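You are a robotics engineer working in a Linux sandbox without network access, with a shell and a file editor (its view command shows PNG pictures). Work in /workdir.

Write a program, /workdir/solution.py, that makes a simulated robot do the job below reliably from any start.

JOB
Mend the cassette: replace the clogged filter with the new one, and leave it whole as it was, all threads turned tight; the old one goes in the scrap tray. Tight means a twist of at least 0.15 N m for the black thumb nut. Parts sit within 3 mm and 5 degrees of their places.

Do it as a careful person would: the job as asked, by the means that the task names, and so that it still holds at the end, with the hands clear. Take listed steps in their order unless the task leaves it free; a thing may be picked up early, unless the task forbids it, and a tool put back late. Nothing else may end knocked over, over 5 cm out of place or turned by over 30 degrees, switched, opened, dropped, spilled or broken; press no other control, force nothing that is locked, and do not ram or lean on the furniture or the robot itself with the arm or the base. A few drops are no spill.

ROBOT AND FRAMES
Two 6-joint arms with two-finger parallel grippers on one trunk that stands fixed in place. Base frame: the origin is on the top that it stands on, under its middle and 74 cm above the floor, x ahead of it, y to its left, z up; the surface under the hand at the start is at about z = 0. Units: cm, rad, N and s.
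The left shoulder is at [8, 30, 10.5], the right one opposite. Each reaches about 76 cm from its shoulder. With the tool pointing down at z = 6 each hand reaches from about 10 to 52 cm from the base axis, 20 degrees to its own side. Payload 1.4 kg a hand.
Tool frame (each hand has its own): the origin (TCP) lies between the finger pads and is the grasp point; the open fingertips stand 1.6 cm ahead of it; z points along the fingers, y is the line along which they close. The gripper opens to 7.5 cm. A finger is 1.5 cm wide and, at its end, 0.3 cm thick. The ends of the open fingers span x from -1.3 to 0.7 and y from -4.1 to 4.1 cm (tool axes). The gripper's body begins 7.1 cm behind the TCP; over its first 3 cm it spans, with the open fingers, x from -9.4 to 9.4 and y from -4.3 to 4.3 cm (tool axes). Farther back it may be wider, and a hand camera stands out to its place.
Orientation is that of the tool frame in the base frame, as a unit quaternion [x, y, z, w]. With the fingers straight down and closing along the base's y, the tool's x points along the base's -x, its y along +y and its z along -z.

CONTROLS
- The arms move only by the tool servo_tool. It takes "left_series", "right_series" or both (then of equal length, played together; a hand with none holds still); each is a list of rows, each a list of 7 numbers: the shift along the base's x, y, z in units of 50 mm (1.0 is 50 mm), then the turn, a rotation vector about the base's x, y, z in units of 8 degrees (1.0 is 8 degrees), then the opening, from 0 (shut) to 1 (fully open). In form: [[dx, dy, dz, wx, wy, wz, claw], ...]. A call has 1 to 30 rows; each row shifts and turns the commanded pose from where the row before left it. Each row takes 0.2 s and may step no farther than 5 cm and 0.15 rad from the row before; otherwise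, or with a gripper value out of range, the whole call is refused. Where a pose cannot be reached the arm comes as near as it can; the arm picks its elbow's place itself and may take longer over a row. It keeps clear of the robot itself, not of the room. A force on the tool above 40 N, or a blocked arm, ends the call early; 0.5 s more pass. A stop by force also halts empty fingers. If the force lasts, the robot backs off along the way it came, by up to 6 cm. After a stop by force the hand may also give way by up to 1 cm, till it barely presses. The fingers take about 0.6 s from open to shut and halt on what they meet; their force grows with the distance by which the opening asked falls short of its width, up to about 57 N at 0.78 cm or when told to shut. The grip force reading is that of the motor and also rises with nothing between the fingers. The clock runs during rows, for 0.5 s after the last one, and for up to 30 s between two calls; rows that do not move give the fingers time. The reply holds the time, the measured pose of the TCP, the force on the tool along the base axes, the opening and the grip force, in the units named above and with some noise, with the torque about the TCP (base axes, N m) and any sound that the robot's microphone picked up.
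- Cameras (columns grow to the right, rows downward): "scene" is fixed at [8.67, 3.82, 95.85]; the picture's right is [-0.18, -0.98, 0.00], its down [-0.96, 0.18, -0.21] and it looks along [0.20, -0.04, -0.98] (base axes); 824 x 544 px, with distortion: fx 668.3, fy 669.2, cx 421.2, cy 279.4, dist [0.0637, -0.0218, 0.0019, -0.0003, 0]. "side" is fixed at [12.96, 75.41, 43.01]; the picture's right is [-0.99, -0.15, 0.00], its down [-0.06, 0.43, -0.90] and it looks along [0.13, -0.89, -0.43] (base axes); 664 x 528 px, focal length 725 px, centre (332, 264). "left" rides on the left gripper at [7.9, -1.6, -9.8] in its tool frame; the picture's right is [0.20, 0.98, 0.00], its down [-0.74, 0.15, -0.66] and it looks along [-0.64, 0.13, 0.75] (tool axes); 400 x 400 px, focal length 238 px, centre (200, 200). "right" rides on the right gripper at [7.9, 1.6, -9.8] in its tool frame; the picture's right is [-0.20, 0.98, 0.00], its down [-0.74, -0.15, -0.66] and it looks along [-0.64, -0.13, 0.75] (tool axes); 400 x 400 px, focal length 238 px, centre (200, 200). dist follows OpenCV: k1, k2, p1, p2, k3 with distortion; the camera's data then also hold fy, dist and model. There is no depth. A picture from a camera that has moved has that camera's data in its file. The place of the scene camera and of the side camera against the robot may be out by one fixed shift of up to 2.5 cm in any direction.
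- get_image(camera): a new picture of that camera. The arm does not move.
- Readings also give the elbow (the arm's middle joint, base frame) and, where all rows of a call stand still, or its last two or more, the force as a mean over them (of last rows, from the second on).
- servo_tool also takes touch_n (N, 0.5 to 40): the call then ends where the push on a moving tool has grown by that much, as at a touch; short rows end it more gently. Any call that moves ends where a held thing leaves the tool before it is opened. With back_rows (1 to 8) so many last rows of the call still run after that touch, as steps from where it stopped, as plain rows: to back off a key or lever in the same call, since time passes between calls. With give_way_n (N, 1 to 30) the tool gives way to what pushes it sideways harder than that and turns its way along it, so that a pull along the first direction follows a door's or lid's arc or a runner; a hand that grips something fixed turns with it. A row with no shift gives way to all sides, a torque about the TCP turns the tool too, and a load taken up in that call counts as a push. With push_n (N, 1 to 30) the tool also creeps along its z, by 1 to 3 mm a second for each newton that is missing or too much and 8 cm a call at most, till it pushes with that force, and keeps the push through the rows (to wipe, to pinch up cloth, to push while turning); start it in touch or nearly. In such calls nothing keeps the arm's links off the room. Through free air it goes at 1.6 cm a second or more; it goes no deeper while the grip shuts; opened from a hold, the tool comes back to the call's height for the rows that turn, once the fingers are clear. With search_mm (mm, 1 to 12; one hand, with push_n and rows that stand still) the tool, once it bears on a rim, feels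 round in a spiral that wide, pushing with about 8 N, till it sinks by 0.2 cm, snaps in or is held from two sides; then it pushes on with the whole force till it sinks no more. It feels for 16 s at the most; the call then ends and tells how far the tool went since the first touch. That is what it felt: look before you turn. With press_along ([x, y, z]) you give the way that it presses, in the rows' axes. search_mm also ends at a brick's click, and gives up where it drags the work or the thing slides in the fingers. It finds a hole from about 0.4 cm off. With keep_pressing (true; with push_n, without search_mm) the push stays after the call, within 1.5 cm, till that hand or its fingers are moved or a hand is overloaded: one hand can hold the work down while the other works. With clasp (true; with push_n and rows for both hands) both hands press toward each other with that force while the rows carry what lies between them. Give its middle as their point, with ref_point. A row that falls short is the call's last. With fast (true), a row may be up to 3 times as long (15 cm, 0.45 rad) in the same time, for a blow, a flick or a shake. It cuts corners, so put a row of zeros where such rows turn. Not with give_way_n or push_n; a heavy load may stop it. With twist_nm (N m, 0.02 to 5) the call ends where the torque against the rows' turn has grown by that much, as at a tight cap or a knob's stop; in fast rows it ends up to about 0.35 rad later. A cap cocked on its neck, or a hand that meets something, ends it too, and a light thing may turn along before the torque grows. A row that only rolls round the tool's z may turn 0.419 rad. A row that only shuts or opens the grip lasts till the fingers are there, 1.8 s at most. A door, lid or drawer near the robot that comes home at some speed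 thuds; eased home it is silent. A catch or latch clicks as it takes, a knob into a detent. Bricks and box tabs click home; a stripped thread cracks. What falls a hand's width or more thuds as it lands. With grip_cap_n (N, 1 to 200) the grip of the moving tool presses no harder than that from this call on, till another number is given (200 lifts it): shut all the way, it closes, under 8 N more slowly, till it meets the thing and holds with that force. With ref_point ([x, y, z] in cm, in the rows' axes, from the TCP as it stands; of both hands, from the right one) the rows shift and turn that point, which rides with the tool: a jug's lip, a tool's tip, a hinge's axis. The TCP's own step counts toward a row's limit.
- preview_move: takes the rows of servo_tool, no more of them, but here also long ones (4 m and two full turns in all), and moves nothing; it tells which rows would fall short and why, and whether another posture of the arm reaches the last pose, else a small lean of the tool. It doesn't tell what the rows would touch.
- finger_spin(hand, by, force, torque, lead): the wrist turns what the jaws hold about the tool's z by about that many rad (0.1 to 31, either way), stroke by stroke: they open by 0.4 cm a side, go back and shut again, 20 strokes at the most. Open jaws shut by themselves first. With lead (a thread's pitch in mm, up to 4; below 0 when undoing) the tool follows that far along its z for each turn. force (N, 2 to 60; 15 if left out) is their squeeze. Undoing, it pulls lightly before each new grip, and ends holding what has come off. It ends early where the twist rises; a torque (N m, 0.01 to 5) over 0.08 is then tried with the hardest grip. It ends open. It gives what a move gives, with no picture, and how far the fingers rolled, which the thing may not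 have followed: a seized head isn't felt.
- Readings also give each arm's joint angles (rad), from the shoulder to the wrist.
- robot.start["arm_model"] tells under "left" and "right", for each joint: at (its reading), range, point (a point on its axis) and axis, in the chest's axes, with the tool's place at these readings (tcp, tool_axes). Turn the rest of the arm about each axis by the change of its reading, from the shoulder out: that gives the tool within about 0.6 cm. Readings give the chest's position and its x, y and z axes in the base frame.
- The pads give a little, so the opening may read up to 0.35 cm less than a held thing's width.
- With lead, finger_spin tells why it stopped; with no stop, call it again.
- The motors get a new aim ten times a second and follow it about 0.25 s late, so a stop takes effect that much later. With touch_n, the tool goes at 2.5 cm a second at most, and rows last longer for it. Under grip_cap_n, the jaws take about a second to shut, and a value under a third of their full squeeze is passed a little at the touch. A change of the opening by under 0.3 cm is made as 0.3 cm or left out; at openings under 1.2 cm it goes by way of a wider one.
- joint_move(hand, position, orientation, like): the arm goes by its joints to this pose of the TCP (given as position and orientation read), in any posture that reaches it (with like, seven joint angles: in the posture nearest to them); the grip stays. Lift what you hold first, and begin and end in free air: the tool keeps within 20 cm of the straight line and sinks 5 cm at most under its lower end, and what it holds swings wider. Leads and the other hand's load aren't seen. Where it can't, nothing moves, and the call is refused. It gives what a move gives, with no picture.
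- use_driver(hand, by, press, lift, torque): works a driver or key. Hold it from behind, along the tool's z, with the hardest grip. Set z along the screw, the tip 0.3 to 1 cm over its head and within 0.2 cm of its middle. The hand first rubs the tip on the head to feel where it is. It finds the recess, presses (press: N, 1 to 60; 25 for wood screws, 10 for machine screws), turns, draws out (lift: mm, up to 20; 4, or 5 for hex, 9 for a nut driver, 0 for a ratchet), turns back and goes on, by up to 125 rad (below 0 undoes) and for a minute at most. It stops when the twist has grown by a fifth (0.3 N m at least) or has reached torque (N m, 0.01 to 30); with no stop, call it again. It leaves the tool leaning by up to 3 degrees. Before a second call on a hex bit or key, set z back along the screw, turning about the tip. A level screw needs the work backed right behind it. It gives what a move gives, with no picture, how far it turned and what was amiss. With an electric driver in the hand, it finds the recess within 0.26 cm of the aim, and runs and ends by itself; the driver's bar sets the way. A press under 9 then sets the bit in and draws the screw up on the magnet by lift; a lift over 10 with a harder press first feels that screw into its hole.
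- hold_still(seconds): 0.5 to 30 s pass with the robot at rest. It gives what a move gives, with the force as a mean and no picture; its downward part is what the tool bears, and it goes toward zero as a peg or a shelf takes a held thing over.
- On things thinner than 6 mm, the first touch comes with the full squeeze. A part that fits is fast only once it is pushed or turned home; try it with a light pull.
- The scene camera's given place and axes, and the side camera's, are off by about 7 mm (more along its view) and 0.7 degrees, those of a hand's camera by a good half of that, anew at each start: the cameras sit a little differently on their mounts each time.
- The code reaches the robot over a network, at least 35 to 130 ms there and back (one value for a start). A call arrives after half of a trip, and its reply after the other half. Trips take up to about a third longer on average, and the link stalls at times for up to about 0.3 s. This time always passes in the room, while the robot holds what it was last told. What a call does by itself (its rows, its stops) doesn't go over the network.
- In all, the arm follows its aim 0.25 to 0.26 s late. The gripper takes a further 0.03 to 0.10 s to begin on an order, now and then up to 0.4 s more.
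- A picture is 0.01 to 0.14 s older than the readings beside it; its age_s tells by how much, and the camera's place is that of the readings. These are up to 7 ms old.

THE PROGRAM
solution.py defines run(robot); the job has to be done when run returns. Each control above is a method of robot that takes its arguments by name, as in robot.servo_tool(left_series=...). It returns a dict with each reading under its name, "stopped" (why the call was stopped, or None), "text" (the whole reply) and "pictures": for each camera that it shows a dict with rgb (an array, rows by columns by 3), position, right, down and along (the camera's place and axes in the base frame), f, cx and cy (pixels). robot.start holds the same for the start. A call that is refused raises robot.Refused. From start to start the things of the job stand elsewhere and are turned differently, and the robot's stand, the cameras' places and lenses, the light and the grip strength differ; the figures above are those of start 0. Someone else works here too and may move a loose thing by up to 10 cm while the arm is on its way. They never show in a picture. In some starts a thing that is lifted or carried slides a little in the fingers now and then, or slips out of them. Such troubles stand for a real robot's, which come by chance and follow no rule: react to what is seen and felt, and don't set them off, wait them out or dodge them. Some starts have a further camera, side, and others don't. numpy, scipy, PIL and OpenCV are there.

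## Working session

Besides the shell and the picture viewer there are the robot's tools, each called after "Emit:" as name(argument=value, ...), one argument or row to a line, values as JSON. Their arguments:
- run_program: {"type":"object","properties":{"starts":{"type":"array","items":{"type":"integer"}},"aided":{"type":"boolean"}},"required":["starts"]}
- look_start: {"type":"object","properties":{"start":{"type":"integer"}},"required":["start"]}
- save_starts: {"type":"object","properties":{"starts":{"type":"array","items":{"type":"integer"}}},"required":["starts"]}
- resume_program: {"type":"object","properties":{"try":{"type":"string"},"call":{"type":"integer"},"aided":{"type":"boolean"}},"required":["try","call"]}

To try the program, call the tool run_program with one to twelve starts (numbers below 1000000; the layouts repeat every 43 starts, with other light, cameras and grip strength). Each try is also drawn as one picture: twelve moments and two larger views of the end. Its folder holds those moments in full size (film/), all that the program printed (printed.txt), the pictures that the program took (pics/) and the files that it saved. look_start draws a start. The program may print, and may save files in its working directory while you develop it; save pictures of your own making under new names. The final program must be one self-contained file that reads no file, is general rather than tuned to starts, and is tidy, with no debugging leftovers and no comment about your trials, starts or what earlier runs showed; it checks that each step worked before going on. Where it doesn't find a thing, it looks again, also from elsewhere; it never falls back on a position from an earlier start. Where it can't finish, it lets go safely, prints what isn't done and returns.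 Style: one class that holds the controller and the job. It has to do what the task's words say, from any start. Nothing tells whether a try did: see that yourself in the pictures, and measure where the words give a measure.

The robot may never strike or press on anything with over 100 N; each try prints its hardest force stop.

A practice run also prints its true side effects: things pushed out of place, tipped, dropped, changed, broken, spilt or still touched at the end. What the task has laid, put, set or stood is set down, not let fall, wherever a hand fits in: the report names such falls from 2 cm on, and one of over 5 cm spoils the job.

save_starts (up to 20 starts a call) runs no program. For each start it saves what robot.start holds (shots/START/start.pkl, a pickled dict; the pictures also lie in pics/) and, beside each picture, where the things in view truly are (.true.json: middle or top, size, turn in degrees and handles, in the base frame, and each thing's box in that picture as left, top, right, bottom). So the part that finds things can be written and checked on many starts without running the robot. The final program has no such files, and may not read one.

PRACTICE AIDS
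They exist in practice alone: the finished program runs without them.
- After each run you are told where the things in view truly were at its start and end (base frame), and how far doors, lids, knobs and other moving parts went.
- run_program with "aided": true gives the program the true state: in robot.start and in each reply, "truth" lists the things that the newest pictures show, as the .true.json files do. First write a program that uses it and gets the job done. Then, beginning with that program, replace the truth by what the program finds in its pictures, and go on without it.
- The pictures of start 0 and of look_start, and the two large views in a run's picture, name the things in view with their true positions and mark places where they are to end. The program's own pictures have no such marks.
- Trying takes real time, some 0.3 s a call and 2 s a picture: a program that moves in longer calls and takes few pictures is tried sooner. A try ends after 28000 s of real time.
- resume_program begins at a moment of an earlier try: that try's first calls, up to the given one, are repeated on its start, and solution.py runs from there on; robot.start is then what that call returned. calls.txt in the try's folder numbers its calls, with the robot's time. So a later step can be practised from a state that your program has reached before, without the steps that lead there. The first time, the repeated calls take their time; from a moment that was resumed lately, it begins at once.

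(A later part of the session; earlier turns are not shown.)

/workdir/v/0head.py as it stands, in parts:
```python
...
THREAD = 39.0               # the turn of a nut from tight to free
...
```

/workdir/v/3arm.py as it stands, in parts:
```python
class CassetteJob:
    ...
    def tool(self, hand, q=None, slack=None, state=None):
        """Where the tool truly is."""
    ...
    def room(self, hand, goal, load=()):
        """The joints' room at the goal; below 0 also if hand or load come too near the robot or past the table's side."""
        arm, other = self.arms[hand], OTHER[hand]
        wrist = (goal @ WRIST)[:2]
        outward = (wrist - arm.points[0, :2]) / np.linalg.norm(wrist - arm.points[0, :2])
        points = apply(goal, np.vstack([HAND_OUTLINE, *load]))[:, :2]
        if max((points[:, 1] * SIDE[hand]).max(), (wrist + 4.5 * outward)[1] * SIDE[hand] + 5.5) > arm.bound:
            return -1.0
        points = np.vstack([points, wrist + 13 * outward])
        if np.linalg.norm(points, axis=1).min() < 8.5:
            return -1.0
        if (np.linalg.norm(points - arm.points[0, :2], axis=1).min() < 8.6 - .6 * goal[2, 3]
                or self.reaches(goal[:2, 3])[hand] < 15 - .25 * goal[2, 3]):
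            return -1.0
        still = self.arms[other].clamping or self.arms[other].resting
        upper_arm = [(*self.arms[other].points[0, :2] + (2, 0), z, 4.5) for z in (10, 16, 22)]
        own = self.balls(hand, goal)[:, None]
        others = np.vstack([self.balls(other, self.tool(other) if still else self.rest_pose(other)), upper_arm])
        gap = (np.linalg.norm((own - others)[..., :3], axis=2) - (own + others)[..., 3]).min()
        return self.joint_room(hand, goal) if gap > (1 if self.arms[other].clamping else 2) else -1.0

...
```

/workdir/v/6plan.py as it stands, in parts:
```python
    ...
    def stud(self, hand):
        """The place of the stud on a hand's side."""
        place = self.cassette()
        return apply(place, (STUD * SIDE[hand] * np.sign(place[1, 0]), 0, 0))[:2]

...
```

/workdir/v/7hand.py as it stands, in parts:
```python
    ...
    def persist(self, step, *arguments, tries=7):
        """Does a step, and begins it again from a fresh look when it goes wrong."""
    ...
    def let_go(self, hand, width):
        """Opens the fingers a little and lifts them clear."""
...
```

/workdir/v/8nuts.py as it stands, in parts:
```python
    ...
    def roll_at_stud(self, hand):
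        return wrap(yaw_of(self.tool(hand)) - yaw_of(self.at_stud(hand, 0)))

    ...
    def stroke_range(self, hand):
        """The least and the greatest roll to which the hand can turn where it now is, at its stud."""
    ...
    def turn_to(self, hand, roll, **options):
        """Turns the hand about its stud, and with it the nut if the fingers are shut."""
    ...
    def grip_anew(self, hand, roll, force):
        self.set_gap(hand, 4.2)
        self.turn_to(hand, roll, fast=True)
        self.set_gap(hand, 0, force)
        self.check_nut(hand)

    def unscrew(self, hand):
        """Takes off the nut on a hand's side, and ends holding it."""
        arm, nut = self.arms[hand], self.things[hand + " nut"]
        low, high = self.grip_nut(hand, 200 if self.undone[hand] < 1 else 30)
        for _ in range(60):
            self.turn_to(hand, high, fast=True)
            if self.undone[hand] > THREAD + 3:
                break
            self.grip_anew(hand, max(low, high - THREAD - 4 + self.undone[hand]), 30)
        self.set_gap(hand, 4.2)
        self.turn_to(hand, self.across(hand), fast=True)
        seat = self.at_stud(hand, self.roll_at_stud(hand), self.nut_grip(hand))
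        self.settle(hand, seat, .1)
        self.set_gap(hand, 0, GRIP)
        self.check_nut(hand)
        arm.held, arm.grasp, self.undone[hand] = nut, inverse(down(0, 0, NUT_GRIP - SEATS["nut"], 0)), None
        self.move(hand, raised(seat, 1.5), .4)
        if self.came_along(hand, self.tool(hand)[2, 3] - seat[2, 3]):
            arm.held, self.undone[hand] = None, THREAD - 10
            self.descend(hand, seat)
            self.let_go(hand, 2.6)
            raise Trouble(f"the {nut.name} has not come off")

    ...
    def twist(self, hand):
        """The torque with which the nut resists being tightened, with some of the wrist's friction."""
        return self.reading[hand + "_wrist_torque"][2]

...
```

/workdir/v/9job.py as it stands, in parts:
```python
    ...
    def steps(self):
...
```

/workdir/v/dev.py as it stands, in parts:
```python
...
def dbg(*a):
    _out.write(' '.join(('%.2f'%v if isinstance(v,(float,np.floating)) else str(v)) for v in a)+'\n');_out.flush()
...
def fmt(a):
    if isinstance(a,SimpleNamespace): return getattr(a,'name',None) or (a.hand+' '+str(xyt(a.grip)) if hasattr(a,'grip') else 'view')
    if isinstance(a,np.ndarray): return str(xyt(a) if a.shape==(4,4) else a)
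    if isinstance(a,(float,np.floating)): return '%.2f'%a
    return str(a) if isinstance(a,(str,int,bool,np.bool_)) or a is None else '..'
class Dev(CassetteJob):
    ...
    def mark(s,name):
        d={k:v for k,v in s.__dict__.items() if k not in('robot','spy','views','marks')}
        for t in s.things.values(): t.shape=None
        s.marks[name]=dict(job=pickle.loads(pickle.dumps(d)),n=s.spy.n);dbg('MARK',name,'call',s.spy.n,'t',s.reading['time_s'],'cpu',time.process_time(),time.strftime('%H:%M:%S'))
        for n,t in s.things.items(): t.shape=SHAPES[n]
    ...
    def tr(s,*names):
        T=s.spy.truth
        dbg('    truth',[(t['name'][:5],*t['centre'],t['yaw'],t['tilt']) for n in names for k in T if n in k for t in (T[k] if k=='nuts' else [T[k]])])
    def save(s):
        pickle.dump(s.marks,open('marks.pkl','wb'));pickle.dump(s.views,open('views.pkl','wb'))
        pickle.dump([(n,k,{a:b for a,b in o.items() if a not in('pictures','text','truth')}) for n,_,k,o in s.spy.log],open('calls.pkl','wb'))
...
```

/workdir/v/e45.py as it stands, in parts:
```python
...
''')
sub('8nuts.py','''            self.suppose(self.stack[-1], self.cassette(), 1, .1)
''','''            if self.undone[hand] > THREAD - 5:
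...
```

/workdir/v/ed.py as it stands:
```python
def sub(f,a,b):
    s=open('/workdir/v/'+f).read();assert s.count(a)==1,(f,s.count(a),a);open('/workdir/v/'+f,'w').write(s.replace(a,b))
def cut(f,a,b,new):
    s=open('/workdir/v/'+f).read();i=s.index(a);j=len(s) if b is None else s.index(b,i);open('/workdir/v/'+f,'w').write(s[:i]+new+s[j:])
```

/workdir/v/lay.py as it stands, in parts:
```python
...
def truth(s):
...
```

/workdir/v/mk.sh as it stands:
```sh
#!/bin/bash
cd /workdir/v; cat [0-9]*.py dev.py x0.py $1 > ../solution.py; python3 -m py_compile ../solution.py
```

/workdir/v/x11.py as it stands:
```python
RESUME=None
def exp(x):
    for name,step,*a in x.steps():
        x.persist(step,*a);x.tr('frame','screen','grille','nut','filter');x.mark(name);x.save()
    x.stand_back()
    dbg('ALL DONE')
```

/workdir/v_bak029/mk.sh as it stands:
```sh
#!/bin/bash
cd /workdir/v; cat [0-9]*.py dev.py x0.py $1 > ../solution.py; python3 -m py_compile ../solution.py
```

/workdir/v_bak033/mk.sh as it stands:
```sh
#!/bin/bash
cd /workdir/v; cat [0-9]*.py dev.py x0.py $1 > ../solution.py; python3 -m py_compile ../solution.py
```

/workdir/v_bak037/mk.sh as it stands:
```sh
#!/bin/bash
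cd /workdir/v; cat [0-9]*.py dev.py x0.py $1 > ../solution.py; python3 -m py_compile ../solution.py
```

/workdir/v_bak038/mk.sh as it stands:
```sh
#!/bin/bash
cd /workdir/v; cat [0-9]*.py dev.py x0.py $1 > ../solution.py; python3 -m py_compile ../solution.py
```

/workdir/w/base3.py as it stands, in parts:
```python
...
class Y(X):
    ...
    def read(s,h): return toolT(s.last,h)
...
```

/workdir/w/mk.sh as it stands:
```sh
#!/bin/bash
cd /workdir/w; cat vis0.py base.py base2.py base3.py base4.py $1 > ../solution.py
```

```bash
cd /workdir/v; cat > /tmp/e46.py <<'EOF'
import sys; sys.path.insert(0,'/workdir/v'); sys.path.insert(0,'/workdir')
from ed import *
sub('8nuts.py','''        """Takes off the nut on a hand's side, and ends holding it."""
''','''        """Takes off the nut on a hand's side, and ends holding it.

        A nut that is let go of just past the thread's end drops back in and binds, and then it has to be pulled, not turned.
        So one stroke ends short of that place, and the strokes near it feel for the twist.
        """
''')
sub('8nuts.py','''            self.turn_to(hand, high, fast=True)
            if self.undone[hand] > THREAD + 3:
                break
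            self.grip_anew(hand, max(low, high - THREAD - 4 + self.undone[hand]), 30)
''','''            near_end = self.undone[hand] > THREAD - 11
            self.turn_to(hand, high, **{"twist_nm": .2} if near_end else {"fast": True})
            if self.undone[hand] > THREAD + 3 or near_end and self.reading["stopped"]:
                break
            left = THREAD + (4 if self.undone[hand] > THREAD - 4 else -2.7) - self.undone[hand]
            self.grip_anew(hand, max(low, high - left), 30)
''')
EOF
ls ed.py ../ed.py 2>/dev/null; python3 /tmp/e46.py; cat > x18.py <<'EOF'
RESUME=('038_start84','bring the cassette between the hands')
def _turn(s,h,roll,**k):
    shut=not s.arms[h].gap
    try: CassetteJob.turn_to(s,h,roll,**k)
    finally:
        if shut and (s.undone[h] or 99)>27:
            s.robot.get_image(camera=h);T=s.tool(h)
            dbg('  stroke',shut,fmt(s.undone[h]),T[:3,3],'gap',s.reading[h+'_finger_gap'],[(t['centre'],t['yaw'],t['tilt']) for t in s.spy.truth['nuts']])
Dev.turn_to=_turn
def _range(s,h):
    lo,hi=CassetteJob.stroke_range(s,h); return [hi-1.15,hi] if s.undone[h]>30 else [lo,hi]
def _anew(s,h,roll,force):
    if s.undone[h]>36: roll=max(roll,s.roll_at_stud(h)-(SHORT[h] if s.undone[h]<37 else 3))
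    CassetteJob.grip_anew(s,h,roll,force)
SHORT={'left':2.3,'right':2.0}
Dev.grip_anew=_anew
def exp(x):
    for name,step,*a in x.steps()[2:4]:
        x.persist(step,*a);x.tr('frame','screen','grille','nut','filter');x.mark(name);x.save()
    dbg('ALL DONE')
EOF
./mk.sh x18.py; grep MARK ../runs/038_start84/dbg.txt
```

```text
ed.py
MARK find the cassette, the new filter and the tray call 77 t 144.60 cpu 15.19 01:56:51
MARK bring the cassette between the hands call 114 t 226.10 cpu 19.17 01:59:26
```

Emit:
resume_program(
  try="038_start84",
  call=114,
  aided=true,
)

```text
start 84: the program ran to its end; ended at 663 s after 219 calls; force stops 0; side effects: none; picture: runs/042_start84/film.png
truly, at the start (base frame, cm): cassette frame middle [39.1, -5.3, 2.8], turned -127.0 degrees; carbon pad middle [39.1, -5.3, 0.7], turned -127.0 degrees; new filter middle [17.0, 5.0, 0.8], turned -132.0 degrees; dust screen middle [39.1, -5.3, 3.1], turned -127.0 degrees; grille middle [39.1, -5.3, 3.9], turned -127.0 degrees; black thumb nut middle [45.2, 2.7, 5.0], turned -127.0 degrees; black thumb nut middle [33.1, -13.3, 5.0], turned -127.0 degrees; clogged filter middle [39.1, -5.3, 1.9], turned -127.0 degrees; scrap tray top [29.3, -26.5, 0.4], turned -100.0 degrees; battery lid middle [38.7, 39.2, 1.7], turned -90.0 degrees; black battery middle [31.9, 37.0, 1.5], turned -90.0 degrees; scrap tray middle [29.3, -26.5, 1.4], turned -100.0 degrees; black battery middle [31.9, 41.4, 1.5], turned -90.0 degrees; parts board middle [32.9, 44.2, 0.8], turned -90.0 degrees; infrared window middle [25.3, 39.2, 1.4], turned -87.0 degrees; circuit board middle [35.9, 49.3, 2.1], turned -92.0 degrees
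truly, at the end (base frame, cm): cassette frame middle [29.0, -2.3, 2.8], turned -105.0 degrees; carbon pad middle [29.0, -2.3, 0.7], turned -105.0 degrees; new filter middle [17.0, 5.0, 0.8], turned -132.0 degrees; dust screen middle [29.1, -2.3, 3.1], turned -105.0 degrees; grille middle [29.1, -2.3, 3.9], turned -105.0 degrees; black thumb nut middle [38.7, 27.7, 0.7], turned 114.0 degrees; black thumb nut middle [16.5, -10.0, 0.7], turned -172.0 degrees; clogged filter middle [29.0, -2.3, 1.9], turned -105.0 degrees; scrap tray top [29.3, -26.5, 0.4], turned -100.0 degrees; infrared window middle [25.3, 39.2, 1.4], turned -87.0 degrees; black battery middle [31.9, 37.0, 1.5], turned -90.0 degrees; parts board middle [32.9, 44.2, 0.8], turned -90.0 degrees; battery lid middle [38.7, 39.2, 1.7], turned -90.0 degrees; scrap tray middle [29.3, -26.5, 1.4], turned -100.0 degrees; remote control leaflet middle [58.3, 61.0, 13.3], turned -90.0 degrees
```

```bash
cd /workdir/runs; grep -E "stroke|!!|PRINT|came_along|MARK|DONE|Error" 042*/dbg.txt | cut -c1-200
```

```text
 stroke_range left -> [-0.47  2.03]
  stroke True 28.94 [30.82  7.43  6.43] gap 2.35 [([31.5, 7.4, 5.5], 52.0, 0), ([26.1, -11.9, 5.0], -111.0, 0)]
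  stroke True 31.43 [30.86  7.44  6.58] gap 2.35 [([31.5, 7.4, 5.5], -173.0, 0), ([26.1, -11.9, 5.0], -111.0, 0)]
  stroke True 33.93 [30.81  7.27  6.53] gap 2.35 [([31.5, 7.4, 5.5], -38.0, 0), ([26.1, -11.9, 5.0], -111.0, 0)]
  stroke True 36.28 [30.9   7.37  6.65] gap 2.35 [([31.6, 7.4, 5.6], 96.0, 0), ([26.1, -11.9, 5.0], -111.0, 0)]
  stroke True 38.59 [30.83  7.38  6.63] gap 2.35 [([31.5, 7.4, 5.6], -131.0, 0), ([26.1, -11.9, 5.0], -111.0, 0)]
  stroke True 41.08 [30.93  7.37  6.75] gap 2.35 [([31.6, 7.4, 5.8], 8.0, 0), ([26.1, -11.9, 5.0], -111.0, 0)]
  stroke True 42.99 [30.9   7.42  6.98] gap 2.49 [([31.6, 7.4, 5.6], 115.0, 0), ([26.1, -11.9, 5.0], -111.0, 0)]
 came_along left 1.25 -> False
MARK take off the left nut call 238 t 463.00 cpu 2.57 04:18:47
 stroke_range right -> [-2.12  2.06]
  stroke True 28.07 [ 26.09 -11.8    6.6 ] gap 2.45 [([38.7, 27.7, 0.7], 114.0, 0), ([26.2, -11.9, 5.4], 58.0, 0)]
  stroke True 32.24 [ 26.15 -11.82   6.71] gap 2.49 [([38.7, 27.7, 0.7], 114.0, 0), ([26.4, -12.0, 5.5], -63.0, 0)]
  stroke True 36.29 [ 26.04 -11.88   6.72] gap 2.46 [([38.7, 27.7, 0.7], 114.0, 0), ([26.1, -11.9, 5.6], 171.0, 0)]
  stroke True 38.29 [ 25.97 -11.86   6.79] gap 2.45 [([38.7, 27.7, 0.7], 114.0, 0), ([26.4, -12.0, 5.6], -76.0, 0)]
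  stroke True 41.30 [ 25.98 -11.85   6.84] gap 2.35 [([38.7, 27.7, 0.7], 114.0, 0), ([26.0, -11.8, 5.7], 94.0, 0)]
  stroke True 42.99 [ 25.86 -11.76   6.77] gap 2.42 [([38.7, 27.7, 0.7], 114.0, 0), ([26.4, -12.0, 5.6], -169.0, 0)]
 came_along right 1.38 -> False
MARK take off the right nut call 333 t 663.30 cpu 4.63 04:26:01
ALL DONE
```

```bash
cd /workdir/v; python3 - <<'EOF'
s=open('x18.py').read()
a=s.index('def _range');b=s.index('Dev.grip_anew')
s=s[:a]+'''DONE=set()
def _anew(s,h,roll,force):
    if s.undone[h]>35 and h not in DONE:
        p=s.stud(h);t=min(s.spy.truth['nuts'],key=lambda t:np.hypot(*(t['centre'][:2]-p)))
        need=np.radians((s.spy.truth['grille']['yaw']+PAST[h]-t['yaw'])%360);dbg('  need',need)
        if s.roll_at_stud(h)-need>=roll: roll=s.roll_at_stud(h)-need;DONE.add(h)
    CassetteJob.grip_anew(s,h,roll,force)
PAST={'left':24,'right':14}
'''+s[b:]
open('x18.py','w').write(s)
EOF
./mk.sh x18.py
```

```text
(no output)
```

Emit:
resume_program(
  try="038_start84",
  call=114,
  aided=true,
)

```text
start 84: the program ran to its end; ended at 652 s after 212 calls; force stops 0; side effects: none; picture: runs/043_start84/film.png
truly, at the start (base frame, cm): cassette frame middle [39.1, -5.3, 2.8], turned -127.0 degrees; carbon pad middle [39.1, -5.3, 0.7], turned -127.0 degrees; new filter middle [17.0, 5.0, 0.8], turned -132.0 degrees; dust screen middle [39.1, -5.3, 3.1], turned -127.0 degrees; grille middle [39.1, -5.3, 3.9], turned -127.0 degrees; black thumb nut middle [45.2, 2.7, 5.0], turned -127.0 degrees; black thumb nut middle [33.1, -13.3, 5.0], turned -127.0 degrees; clogged filter middle [39.1, -5.3, 1.9], turned -127.0 degrees; scrap tray top [29.3, -26.5, 0.4], turned -100.0 degrees; battery lid middle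 [38.7, 39.2, 1.7], turned -90.0 degrees; black battery middle [31.9, 37.0, 1.5], turned -90.0 degrees; scrap tray middle [29.3, -26.5, 1.4], turned -100.0 degrees; black battery middle [31.9, 41.4, 1.5], turned -90.0 degrees; parts board middle [32.9, 44.2, 0.8], turned -90.0 degrees; infrared window middle [25.3, 39.2, 1.4], turned -87.0 degrees; circuit board middle [35.9, 49.3, 2.1], turned -92.0 degrees
truly, at the end (base frame, cm): cassette frame middle [29.0, -2.2, 2.8], turned -105.0 degrees; carbon pad middle [29.0, -2.3, 0.7], turned -105.0 degrees; new filter middle [17.0, 5.0, 0.8], turned -132.0 degrees; dust screen middle [29.0, -2.2, 3.1], turned -105.0 degrees; grille middle [29.0, -2.2, 3.9], turned -105.0 degrees; black thumb nut middle [24.5, 18.9, 0.7], turned -171.0 degrees; black thumb nut middle [16.5, -10.1, 0.7], turned 147.0 degrees; clogged filter middle [29.0, -2.3, 1.9], turned -105.0 degrees; scrap tray top [29.3, -26.5, 0.4], turned -100.0 degrees; infrared window middle [25.3, 39.2, 1.4], turned -87.0 degrees; black battery middle [31.9, 37.0, 1.5], turned -90.0 degrees; parts board middle [32.9, 44.2, 0.8], turned -90.0 degrees; battery lid middle [38.7, 39.2, 1.7], turned -90.0 degrees; scrap tray middle [29.3, -26.5, 1.4], turned -100.0 degrees; remote control leaflet middle [58.3, 61.0, 13.3], turned -90.0 degrees
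```

```bash
cd /workdir/runs; grep -E "stroke|need|!!|PRINT|came_along|MARK|DONE|Error" 043*/dbg.txt | cut -c1-200
```

```text
 stroke_range left -> [-0.61  2.03]
  stroke True 27.87 [30.88  7.37  6.43] gap 2.44 [([31.5, 7.4, 5.4], 42.0, 0), ([26.1, -11.9, 5.0], -111.0, 0)]
  stroke True 30.51 [30.91  7.3   6.45] gap 2.35 [([31.6, 7.3, 5.5], -172.0, 0), ([26.1, -11.9, 5.0], -111.0, 0)]
  stroke True 33.15 [31.01  7.36  6.55] gap 2.48 [([31.6, 7.3, 5.5], -22.0, 0), ([26.1, -11.9, 5.0], -111.0, 0)]
  stroke True 35.78 [30.89  7.33  6.55] gap 2.44 [([31.6, 7.4, 5.6], 131.0, 0), ([26.1, -11.9, 5.0], -111.0, 0)]
  need 2.57
  stroke True 38.36 [30.96  7.35  6.73] gap 2.35 [([31.7, 7.4, 5.9], -84.0, 0), ([26.2, -11.9, 5.0], -111.0, 0)]
  stroke True 40.99 [30.96  7.26  6.86] gap 2.49 [([31.7, 7.4, 5.8], 68.0, 0), ([26.2, -11.9, 5.0], -111.0, 0)]
  stroke True 42.99 [30.95  7.41  6.79] gap 2.35 [([31.7, 7.4, 5.6], -173.0, 0), ([26.2, -11.9, 5.0], -111.0, 0)]
 came_along left 1.34 -> False
MARK take off the left nut call 234 t 455.70 cpu 2.75 04:35:22
 stroke_range right -> [-2.11  2.07]
  stroke True 28.04 [ 26.07 -11.79   6.57] gap 2.44 [([24.5, 18.9, 0.7], -171.0, 0), ([26.4, -11.9, 5.4], 58.0, 0)]
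  stroke True 32.22 [ 26.1  -11.79   6.68] gap 2.51 [([24.5, 18.9, 0.7], -171.0, 0), ([26.3, -11.9, 5.5], -63.0, 0)]
  stroke True 36.29 [ 26.2  -11.78   6.77] gap 2.44 [([24.5, 18.9, 0.7], -171.0, 0), ([26.3, -11.9, 5.6], 173.0, 0)]
  need 1.68
  stroke True 37.97 [ 25.99 -11.76   6.82] gap 2.32 [([24.5, 18.9, 0.7], -171.0, 0), ([26.5, -11.9, 5.7], -89.0, 0)]
  stroke True 42.15 [ 26.15 -11.79   6.9 ] gap 2.45 [([24.5, 18.9, 0.7], -171.0, 0), ([26.3, -11.9, 5.7], 149.0, 0)]
 came_along right 1.29 -> False
MARK take off the right nut call 326 t 652.30 cpu 4.52 04:41:45
ALL DONE
```

```bash
cd /workdir/v; python3 - <<'EOF'
s=open('x18.py').read()
a=s.index('DONE=set()')
s=s[:a].replace("('038_start84','bring the cassette between the hands')","('041_start84','crit')")+'''
def exp(x):
    x.let_go('left',2.6)
    for name,step,*a in x.steps()[2:3]:
        x.persist(step,*a);x.tr('frame','screen','grille','nut','filter');x.mark(name);x.save()
    dbg('ALL DONE')
'''
open('x19.py','w').write(s)
EOF
./mk.sh x19.py
```

```text
(no output)
```

Emit:
resume_program(
  try="041_start84",
  call=141,
  aided=true,
)

```text
start 84: the program ran to its end; ended at 731 s after 241 calls; force stops 0; side effects: none; picture: runs/044_start84/film.png
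truly, at the start (base frame, cm): cassette frame middle [39.1, -5.3, 2.8], turned -127.0 degrees; carbon pad middle [39.1, -5.3, 0.7], turned -127.0 degrees; new filter middle [17.0, 5.0, 0.8], turned -132.0 degrees; dust screen middle [39.1, -5.3, 3.1], turned -127.0 degrees; grille middle [39.1, -5.3, 3.9], turned -127.0 degrees; black thumb nut middle [45.2, 2.7, 5.0], turned -127.0 degrees; black thumb nut middle [33.1, -13.3, 5.0], turned -127.0 degrees; clogged filter middle [39.1, -5.3, 1.9], turned -127.0 degrees; scrap tray top [29.3, -26.5, 0.4], turned -100.0 degrees; battery lid middle [38.7, 39.2, 1.7], turned -90.0 degrees; black battery middle [31.9, 37.0, 1.5], turned -90.0 degrees; scrap tray middle [29.3, -26.5, 1.4], turned -100.0 degrees; black battery middle [31.9, 41.4, 1.5], turned -90.0 degrees; parts board middle [32.9, 44.2, 0.8], turned -90.0 degrees; infrared window middle [25.3, 39.2, 1.4], turned -87.0 degrees; circuit board middle [35.9, 49.3, 2.1], turned -92.0 degrees
truly, at the end (base frame, cm): cassette frame middle [29.0, -2.4, 2.8], turned -106.0 degrees; carbon pad middle [28.9, -2.4, 0.7], turned -106.0 degrees; new filter middle [17.0, 5.0, 0.8], turned -132.0 degrees; dust screen middle [29.0, -2.4, 3.1], turned -106.0 degrees; grille middle [29.0, -2.4, 3.9], turned -106.0 degrees; black thumb nut middle [38.8, 28.5, 0.7], turned -15.0 degrees; black thumb nut middle [26.2, -12.0, 5.0], turned -117.0 degrees; clogged filter middle [28.9, -2.4, 1.9], turned -106.0 degrees; scrap tray top [29.3, -26.5, 0.4], turned -100.0 degrees; battery lid middle [38.7, 39.2, 1.7], turned -90.0 degrees; black battery middle [31.9, 37.0, 1.5], turned -90.0 degrees; scrap tray middle [29.3, -26.5, 1.4], turned -100.0 degrees; parts board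 middle [32.9, 44.2, 0.8], turned -90.0 degrees; infrared window middle [25.3, 39.2, 1.4], turned -87.0 degrees; circuit board middle [35.9, 49.3, 2.1], turned -92.0 degrees; remote control leaflet middle [58.3, 61.0, 13.3], turned -90.0 degrees
```

```bash
cd /workdir/runs; grep -E "stroke|need|!!|PRINT|came_along|MARK|DONE|Error|truth" 044*/dbg.txt | cut -c1-200
```

```text
   !! 144 278.80 {'left hand out of reach, approached as far as the arm can': 'row 4 (row 4: joint 6 at its end (1 is at the shoulder); short by 0.3 cm and 0.087 rad)'}
 stroke_range left -> [-2.01  2.03]
  stroke True 40.52 [31.15  7.28  6.78] gap 2.48 [([31.9, 7.3, 5.0], 67.0, 0), ([25.9, -11.8, 5.0], -108.0, 0)]
  stroke True 42.99 [31.13  7.27  6.61] gap 2.49 [([31.9, 7.3, 5.1], -151.0, 0), ([25.9, -11.8, 5.0], -110.0, 0)]
 came_along left 1.11 -> True
PRINT Trying again: the left nut has not come off.
 stroke_range left -> [-0.71  2.07]
  stroke True 30.66 [31.49  7.2   6.57] gap 2.49 [([32.2, 7.2, 5.1], -57.0, 0), ([26.0, -11.8, 5.0], -111.0, 0)]
  stroke True 33.43 [31.39  7.17  6.61] gap 2.35 [([32.1, 7.2, 5.2], 100.0, 0), ([26.0, -11.9, 5.0], -111.0, 0)]
  stroke True 36.21 [31.42  7.21  6.71] gap 2.49 [([32.1, 7.2, 5.2], -101.0, 0), ([26.0, -11.9, 5.0], -111.0, 0)]
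  stroke True 38.98 [31.34  7.14  6.72] gap 2.34 [([32.0, 7.2, 5.2], 55.0, 0), ([26.0, -11.9, 5.0], -111.0, 0)]
  stroke True 41.76 [31.37  7.13  6.85] gap 2.49 [([32.1, 7.2, 5.3], -145.0, 0), ([26.0, -11.9, 5.0], -111.0, 0)]
  stroke True 42.99 [31.4   7.36  6.97] gap 2.32 [([32.1, 7.2, 5.3], -80.0, 0), ([26.0, -11.9, 5.0], -111.0, 0)]
 came_along left 0.97 -> True
PRINT Trying again: the left nut has not come off.
 stroke_range left -> [-2.11  2.07]
  stroke True 30.67 [31.65  7.07  6.71] gap 2.35 [([32.4, 7.0, 5.3], 10.0, 0), ([26.1, -11.9, 5.0], -112.0, 0)]
  stroke True 34.84 [31.6  7.3  6.7] gap 2.46 [([32.3, 7.1, 5.4], -111.0, 0), ([26.1, -12.0, 5.0], -114.0, 0)]
  stroke True 36.29 [31.58  7.25  6.96] gap 2.34 [([32.3, 7.0, 5.4], -34.0, 0), ([26.1, -12.0, 5.0], -114.0, 0)]
  stroke True 40.45 [31.78  7.35  6.7 ] gap 2.48 [([32.3, 7.0, 5.5], -156.0, 0), ([26.1, -12.0, 5.0], -115.0, 0)]
  stroke True 42.99 [31.59  7.05  6.65] gap 2.49 [([32.3, 7.0, 5.5], -10.0, 0), ([26.1, -12.0, 5.0], -116.0, 0)]
 came_along left 1.12 -> True
PRINT Trying again: the left nut has not come off.
 stroke_range left -> [-2.11  2.07]
  stroke True 30.66 [31.79  6.96  6.55] gap 2.44 [([32.6, 7.0, 5.5], 89.0, 0), ([26.2, -11.9, 5.0], -117.0, 0)]
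  stroke True 34.83 [31.76  7.24  6.64] gap 2.35 [([32.4, 7.1, 5.6], -34.0, 1), ([26.2, -11.9, 5.0], -117.0, 0)]
  stroke True 36.29 [31.78  7.27  6.77] gap 2.34 [([32.5, 7.0, 5.6], 53.0, 0), ([26.2, -12.0, 5.0], -117.0, 0)]
  stroke True 40.47 [31.77  7.26  6.75] gap 2.46 [([32.4, 7.1, 5.7], -67.0, 1), ([26.2, -12.0, 5.0], -117.0, 0)]
   !! 358 690.50 {'stopped': 'stopped in row 13 (left hand): the torque grew by the amount asked; the commanded pose is now the measured one'}
  stroke True 41.84 [31.32  7.6   6.44] gap 2.32 [([31.6, 7.3, 5.6], -15.0, 0), ([26.2, -12.0, 5.0], -116.0, 0)]
 came_along left 1.55 -> False
    truth [('casse', 29.0, -2.4, 2.8, -106.0, 0), ('dust ', 29.0, -2.4, 3.1, -106.0, 0), ('grill', 29.0, -2.4, 3.9, -106.0, 0), ('black', 38.8, 28.5, 0.7, -15.0, 0), ('black', 26.2, -12.0, 5.0, -117.0
MARK take off the left nut call 382 t 730.50 cpu 5.15 05:00:53
ALL DONE
```

```bash
cd /workdir/v; python3 - <<'EOF'
from ed import *
sub('3arm.py','gap > (1 if self.arms[other].clamping else 2)','gap > (.8 if self.arms[other].clamping else 2)')
EOF
./mk.sh x11.py; rm -rf ../v_bak045; cp -r ../v ../v_bak045
```

```text
(no output)
```

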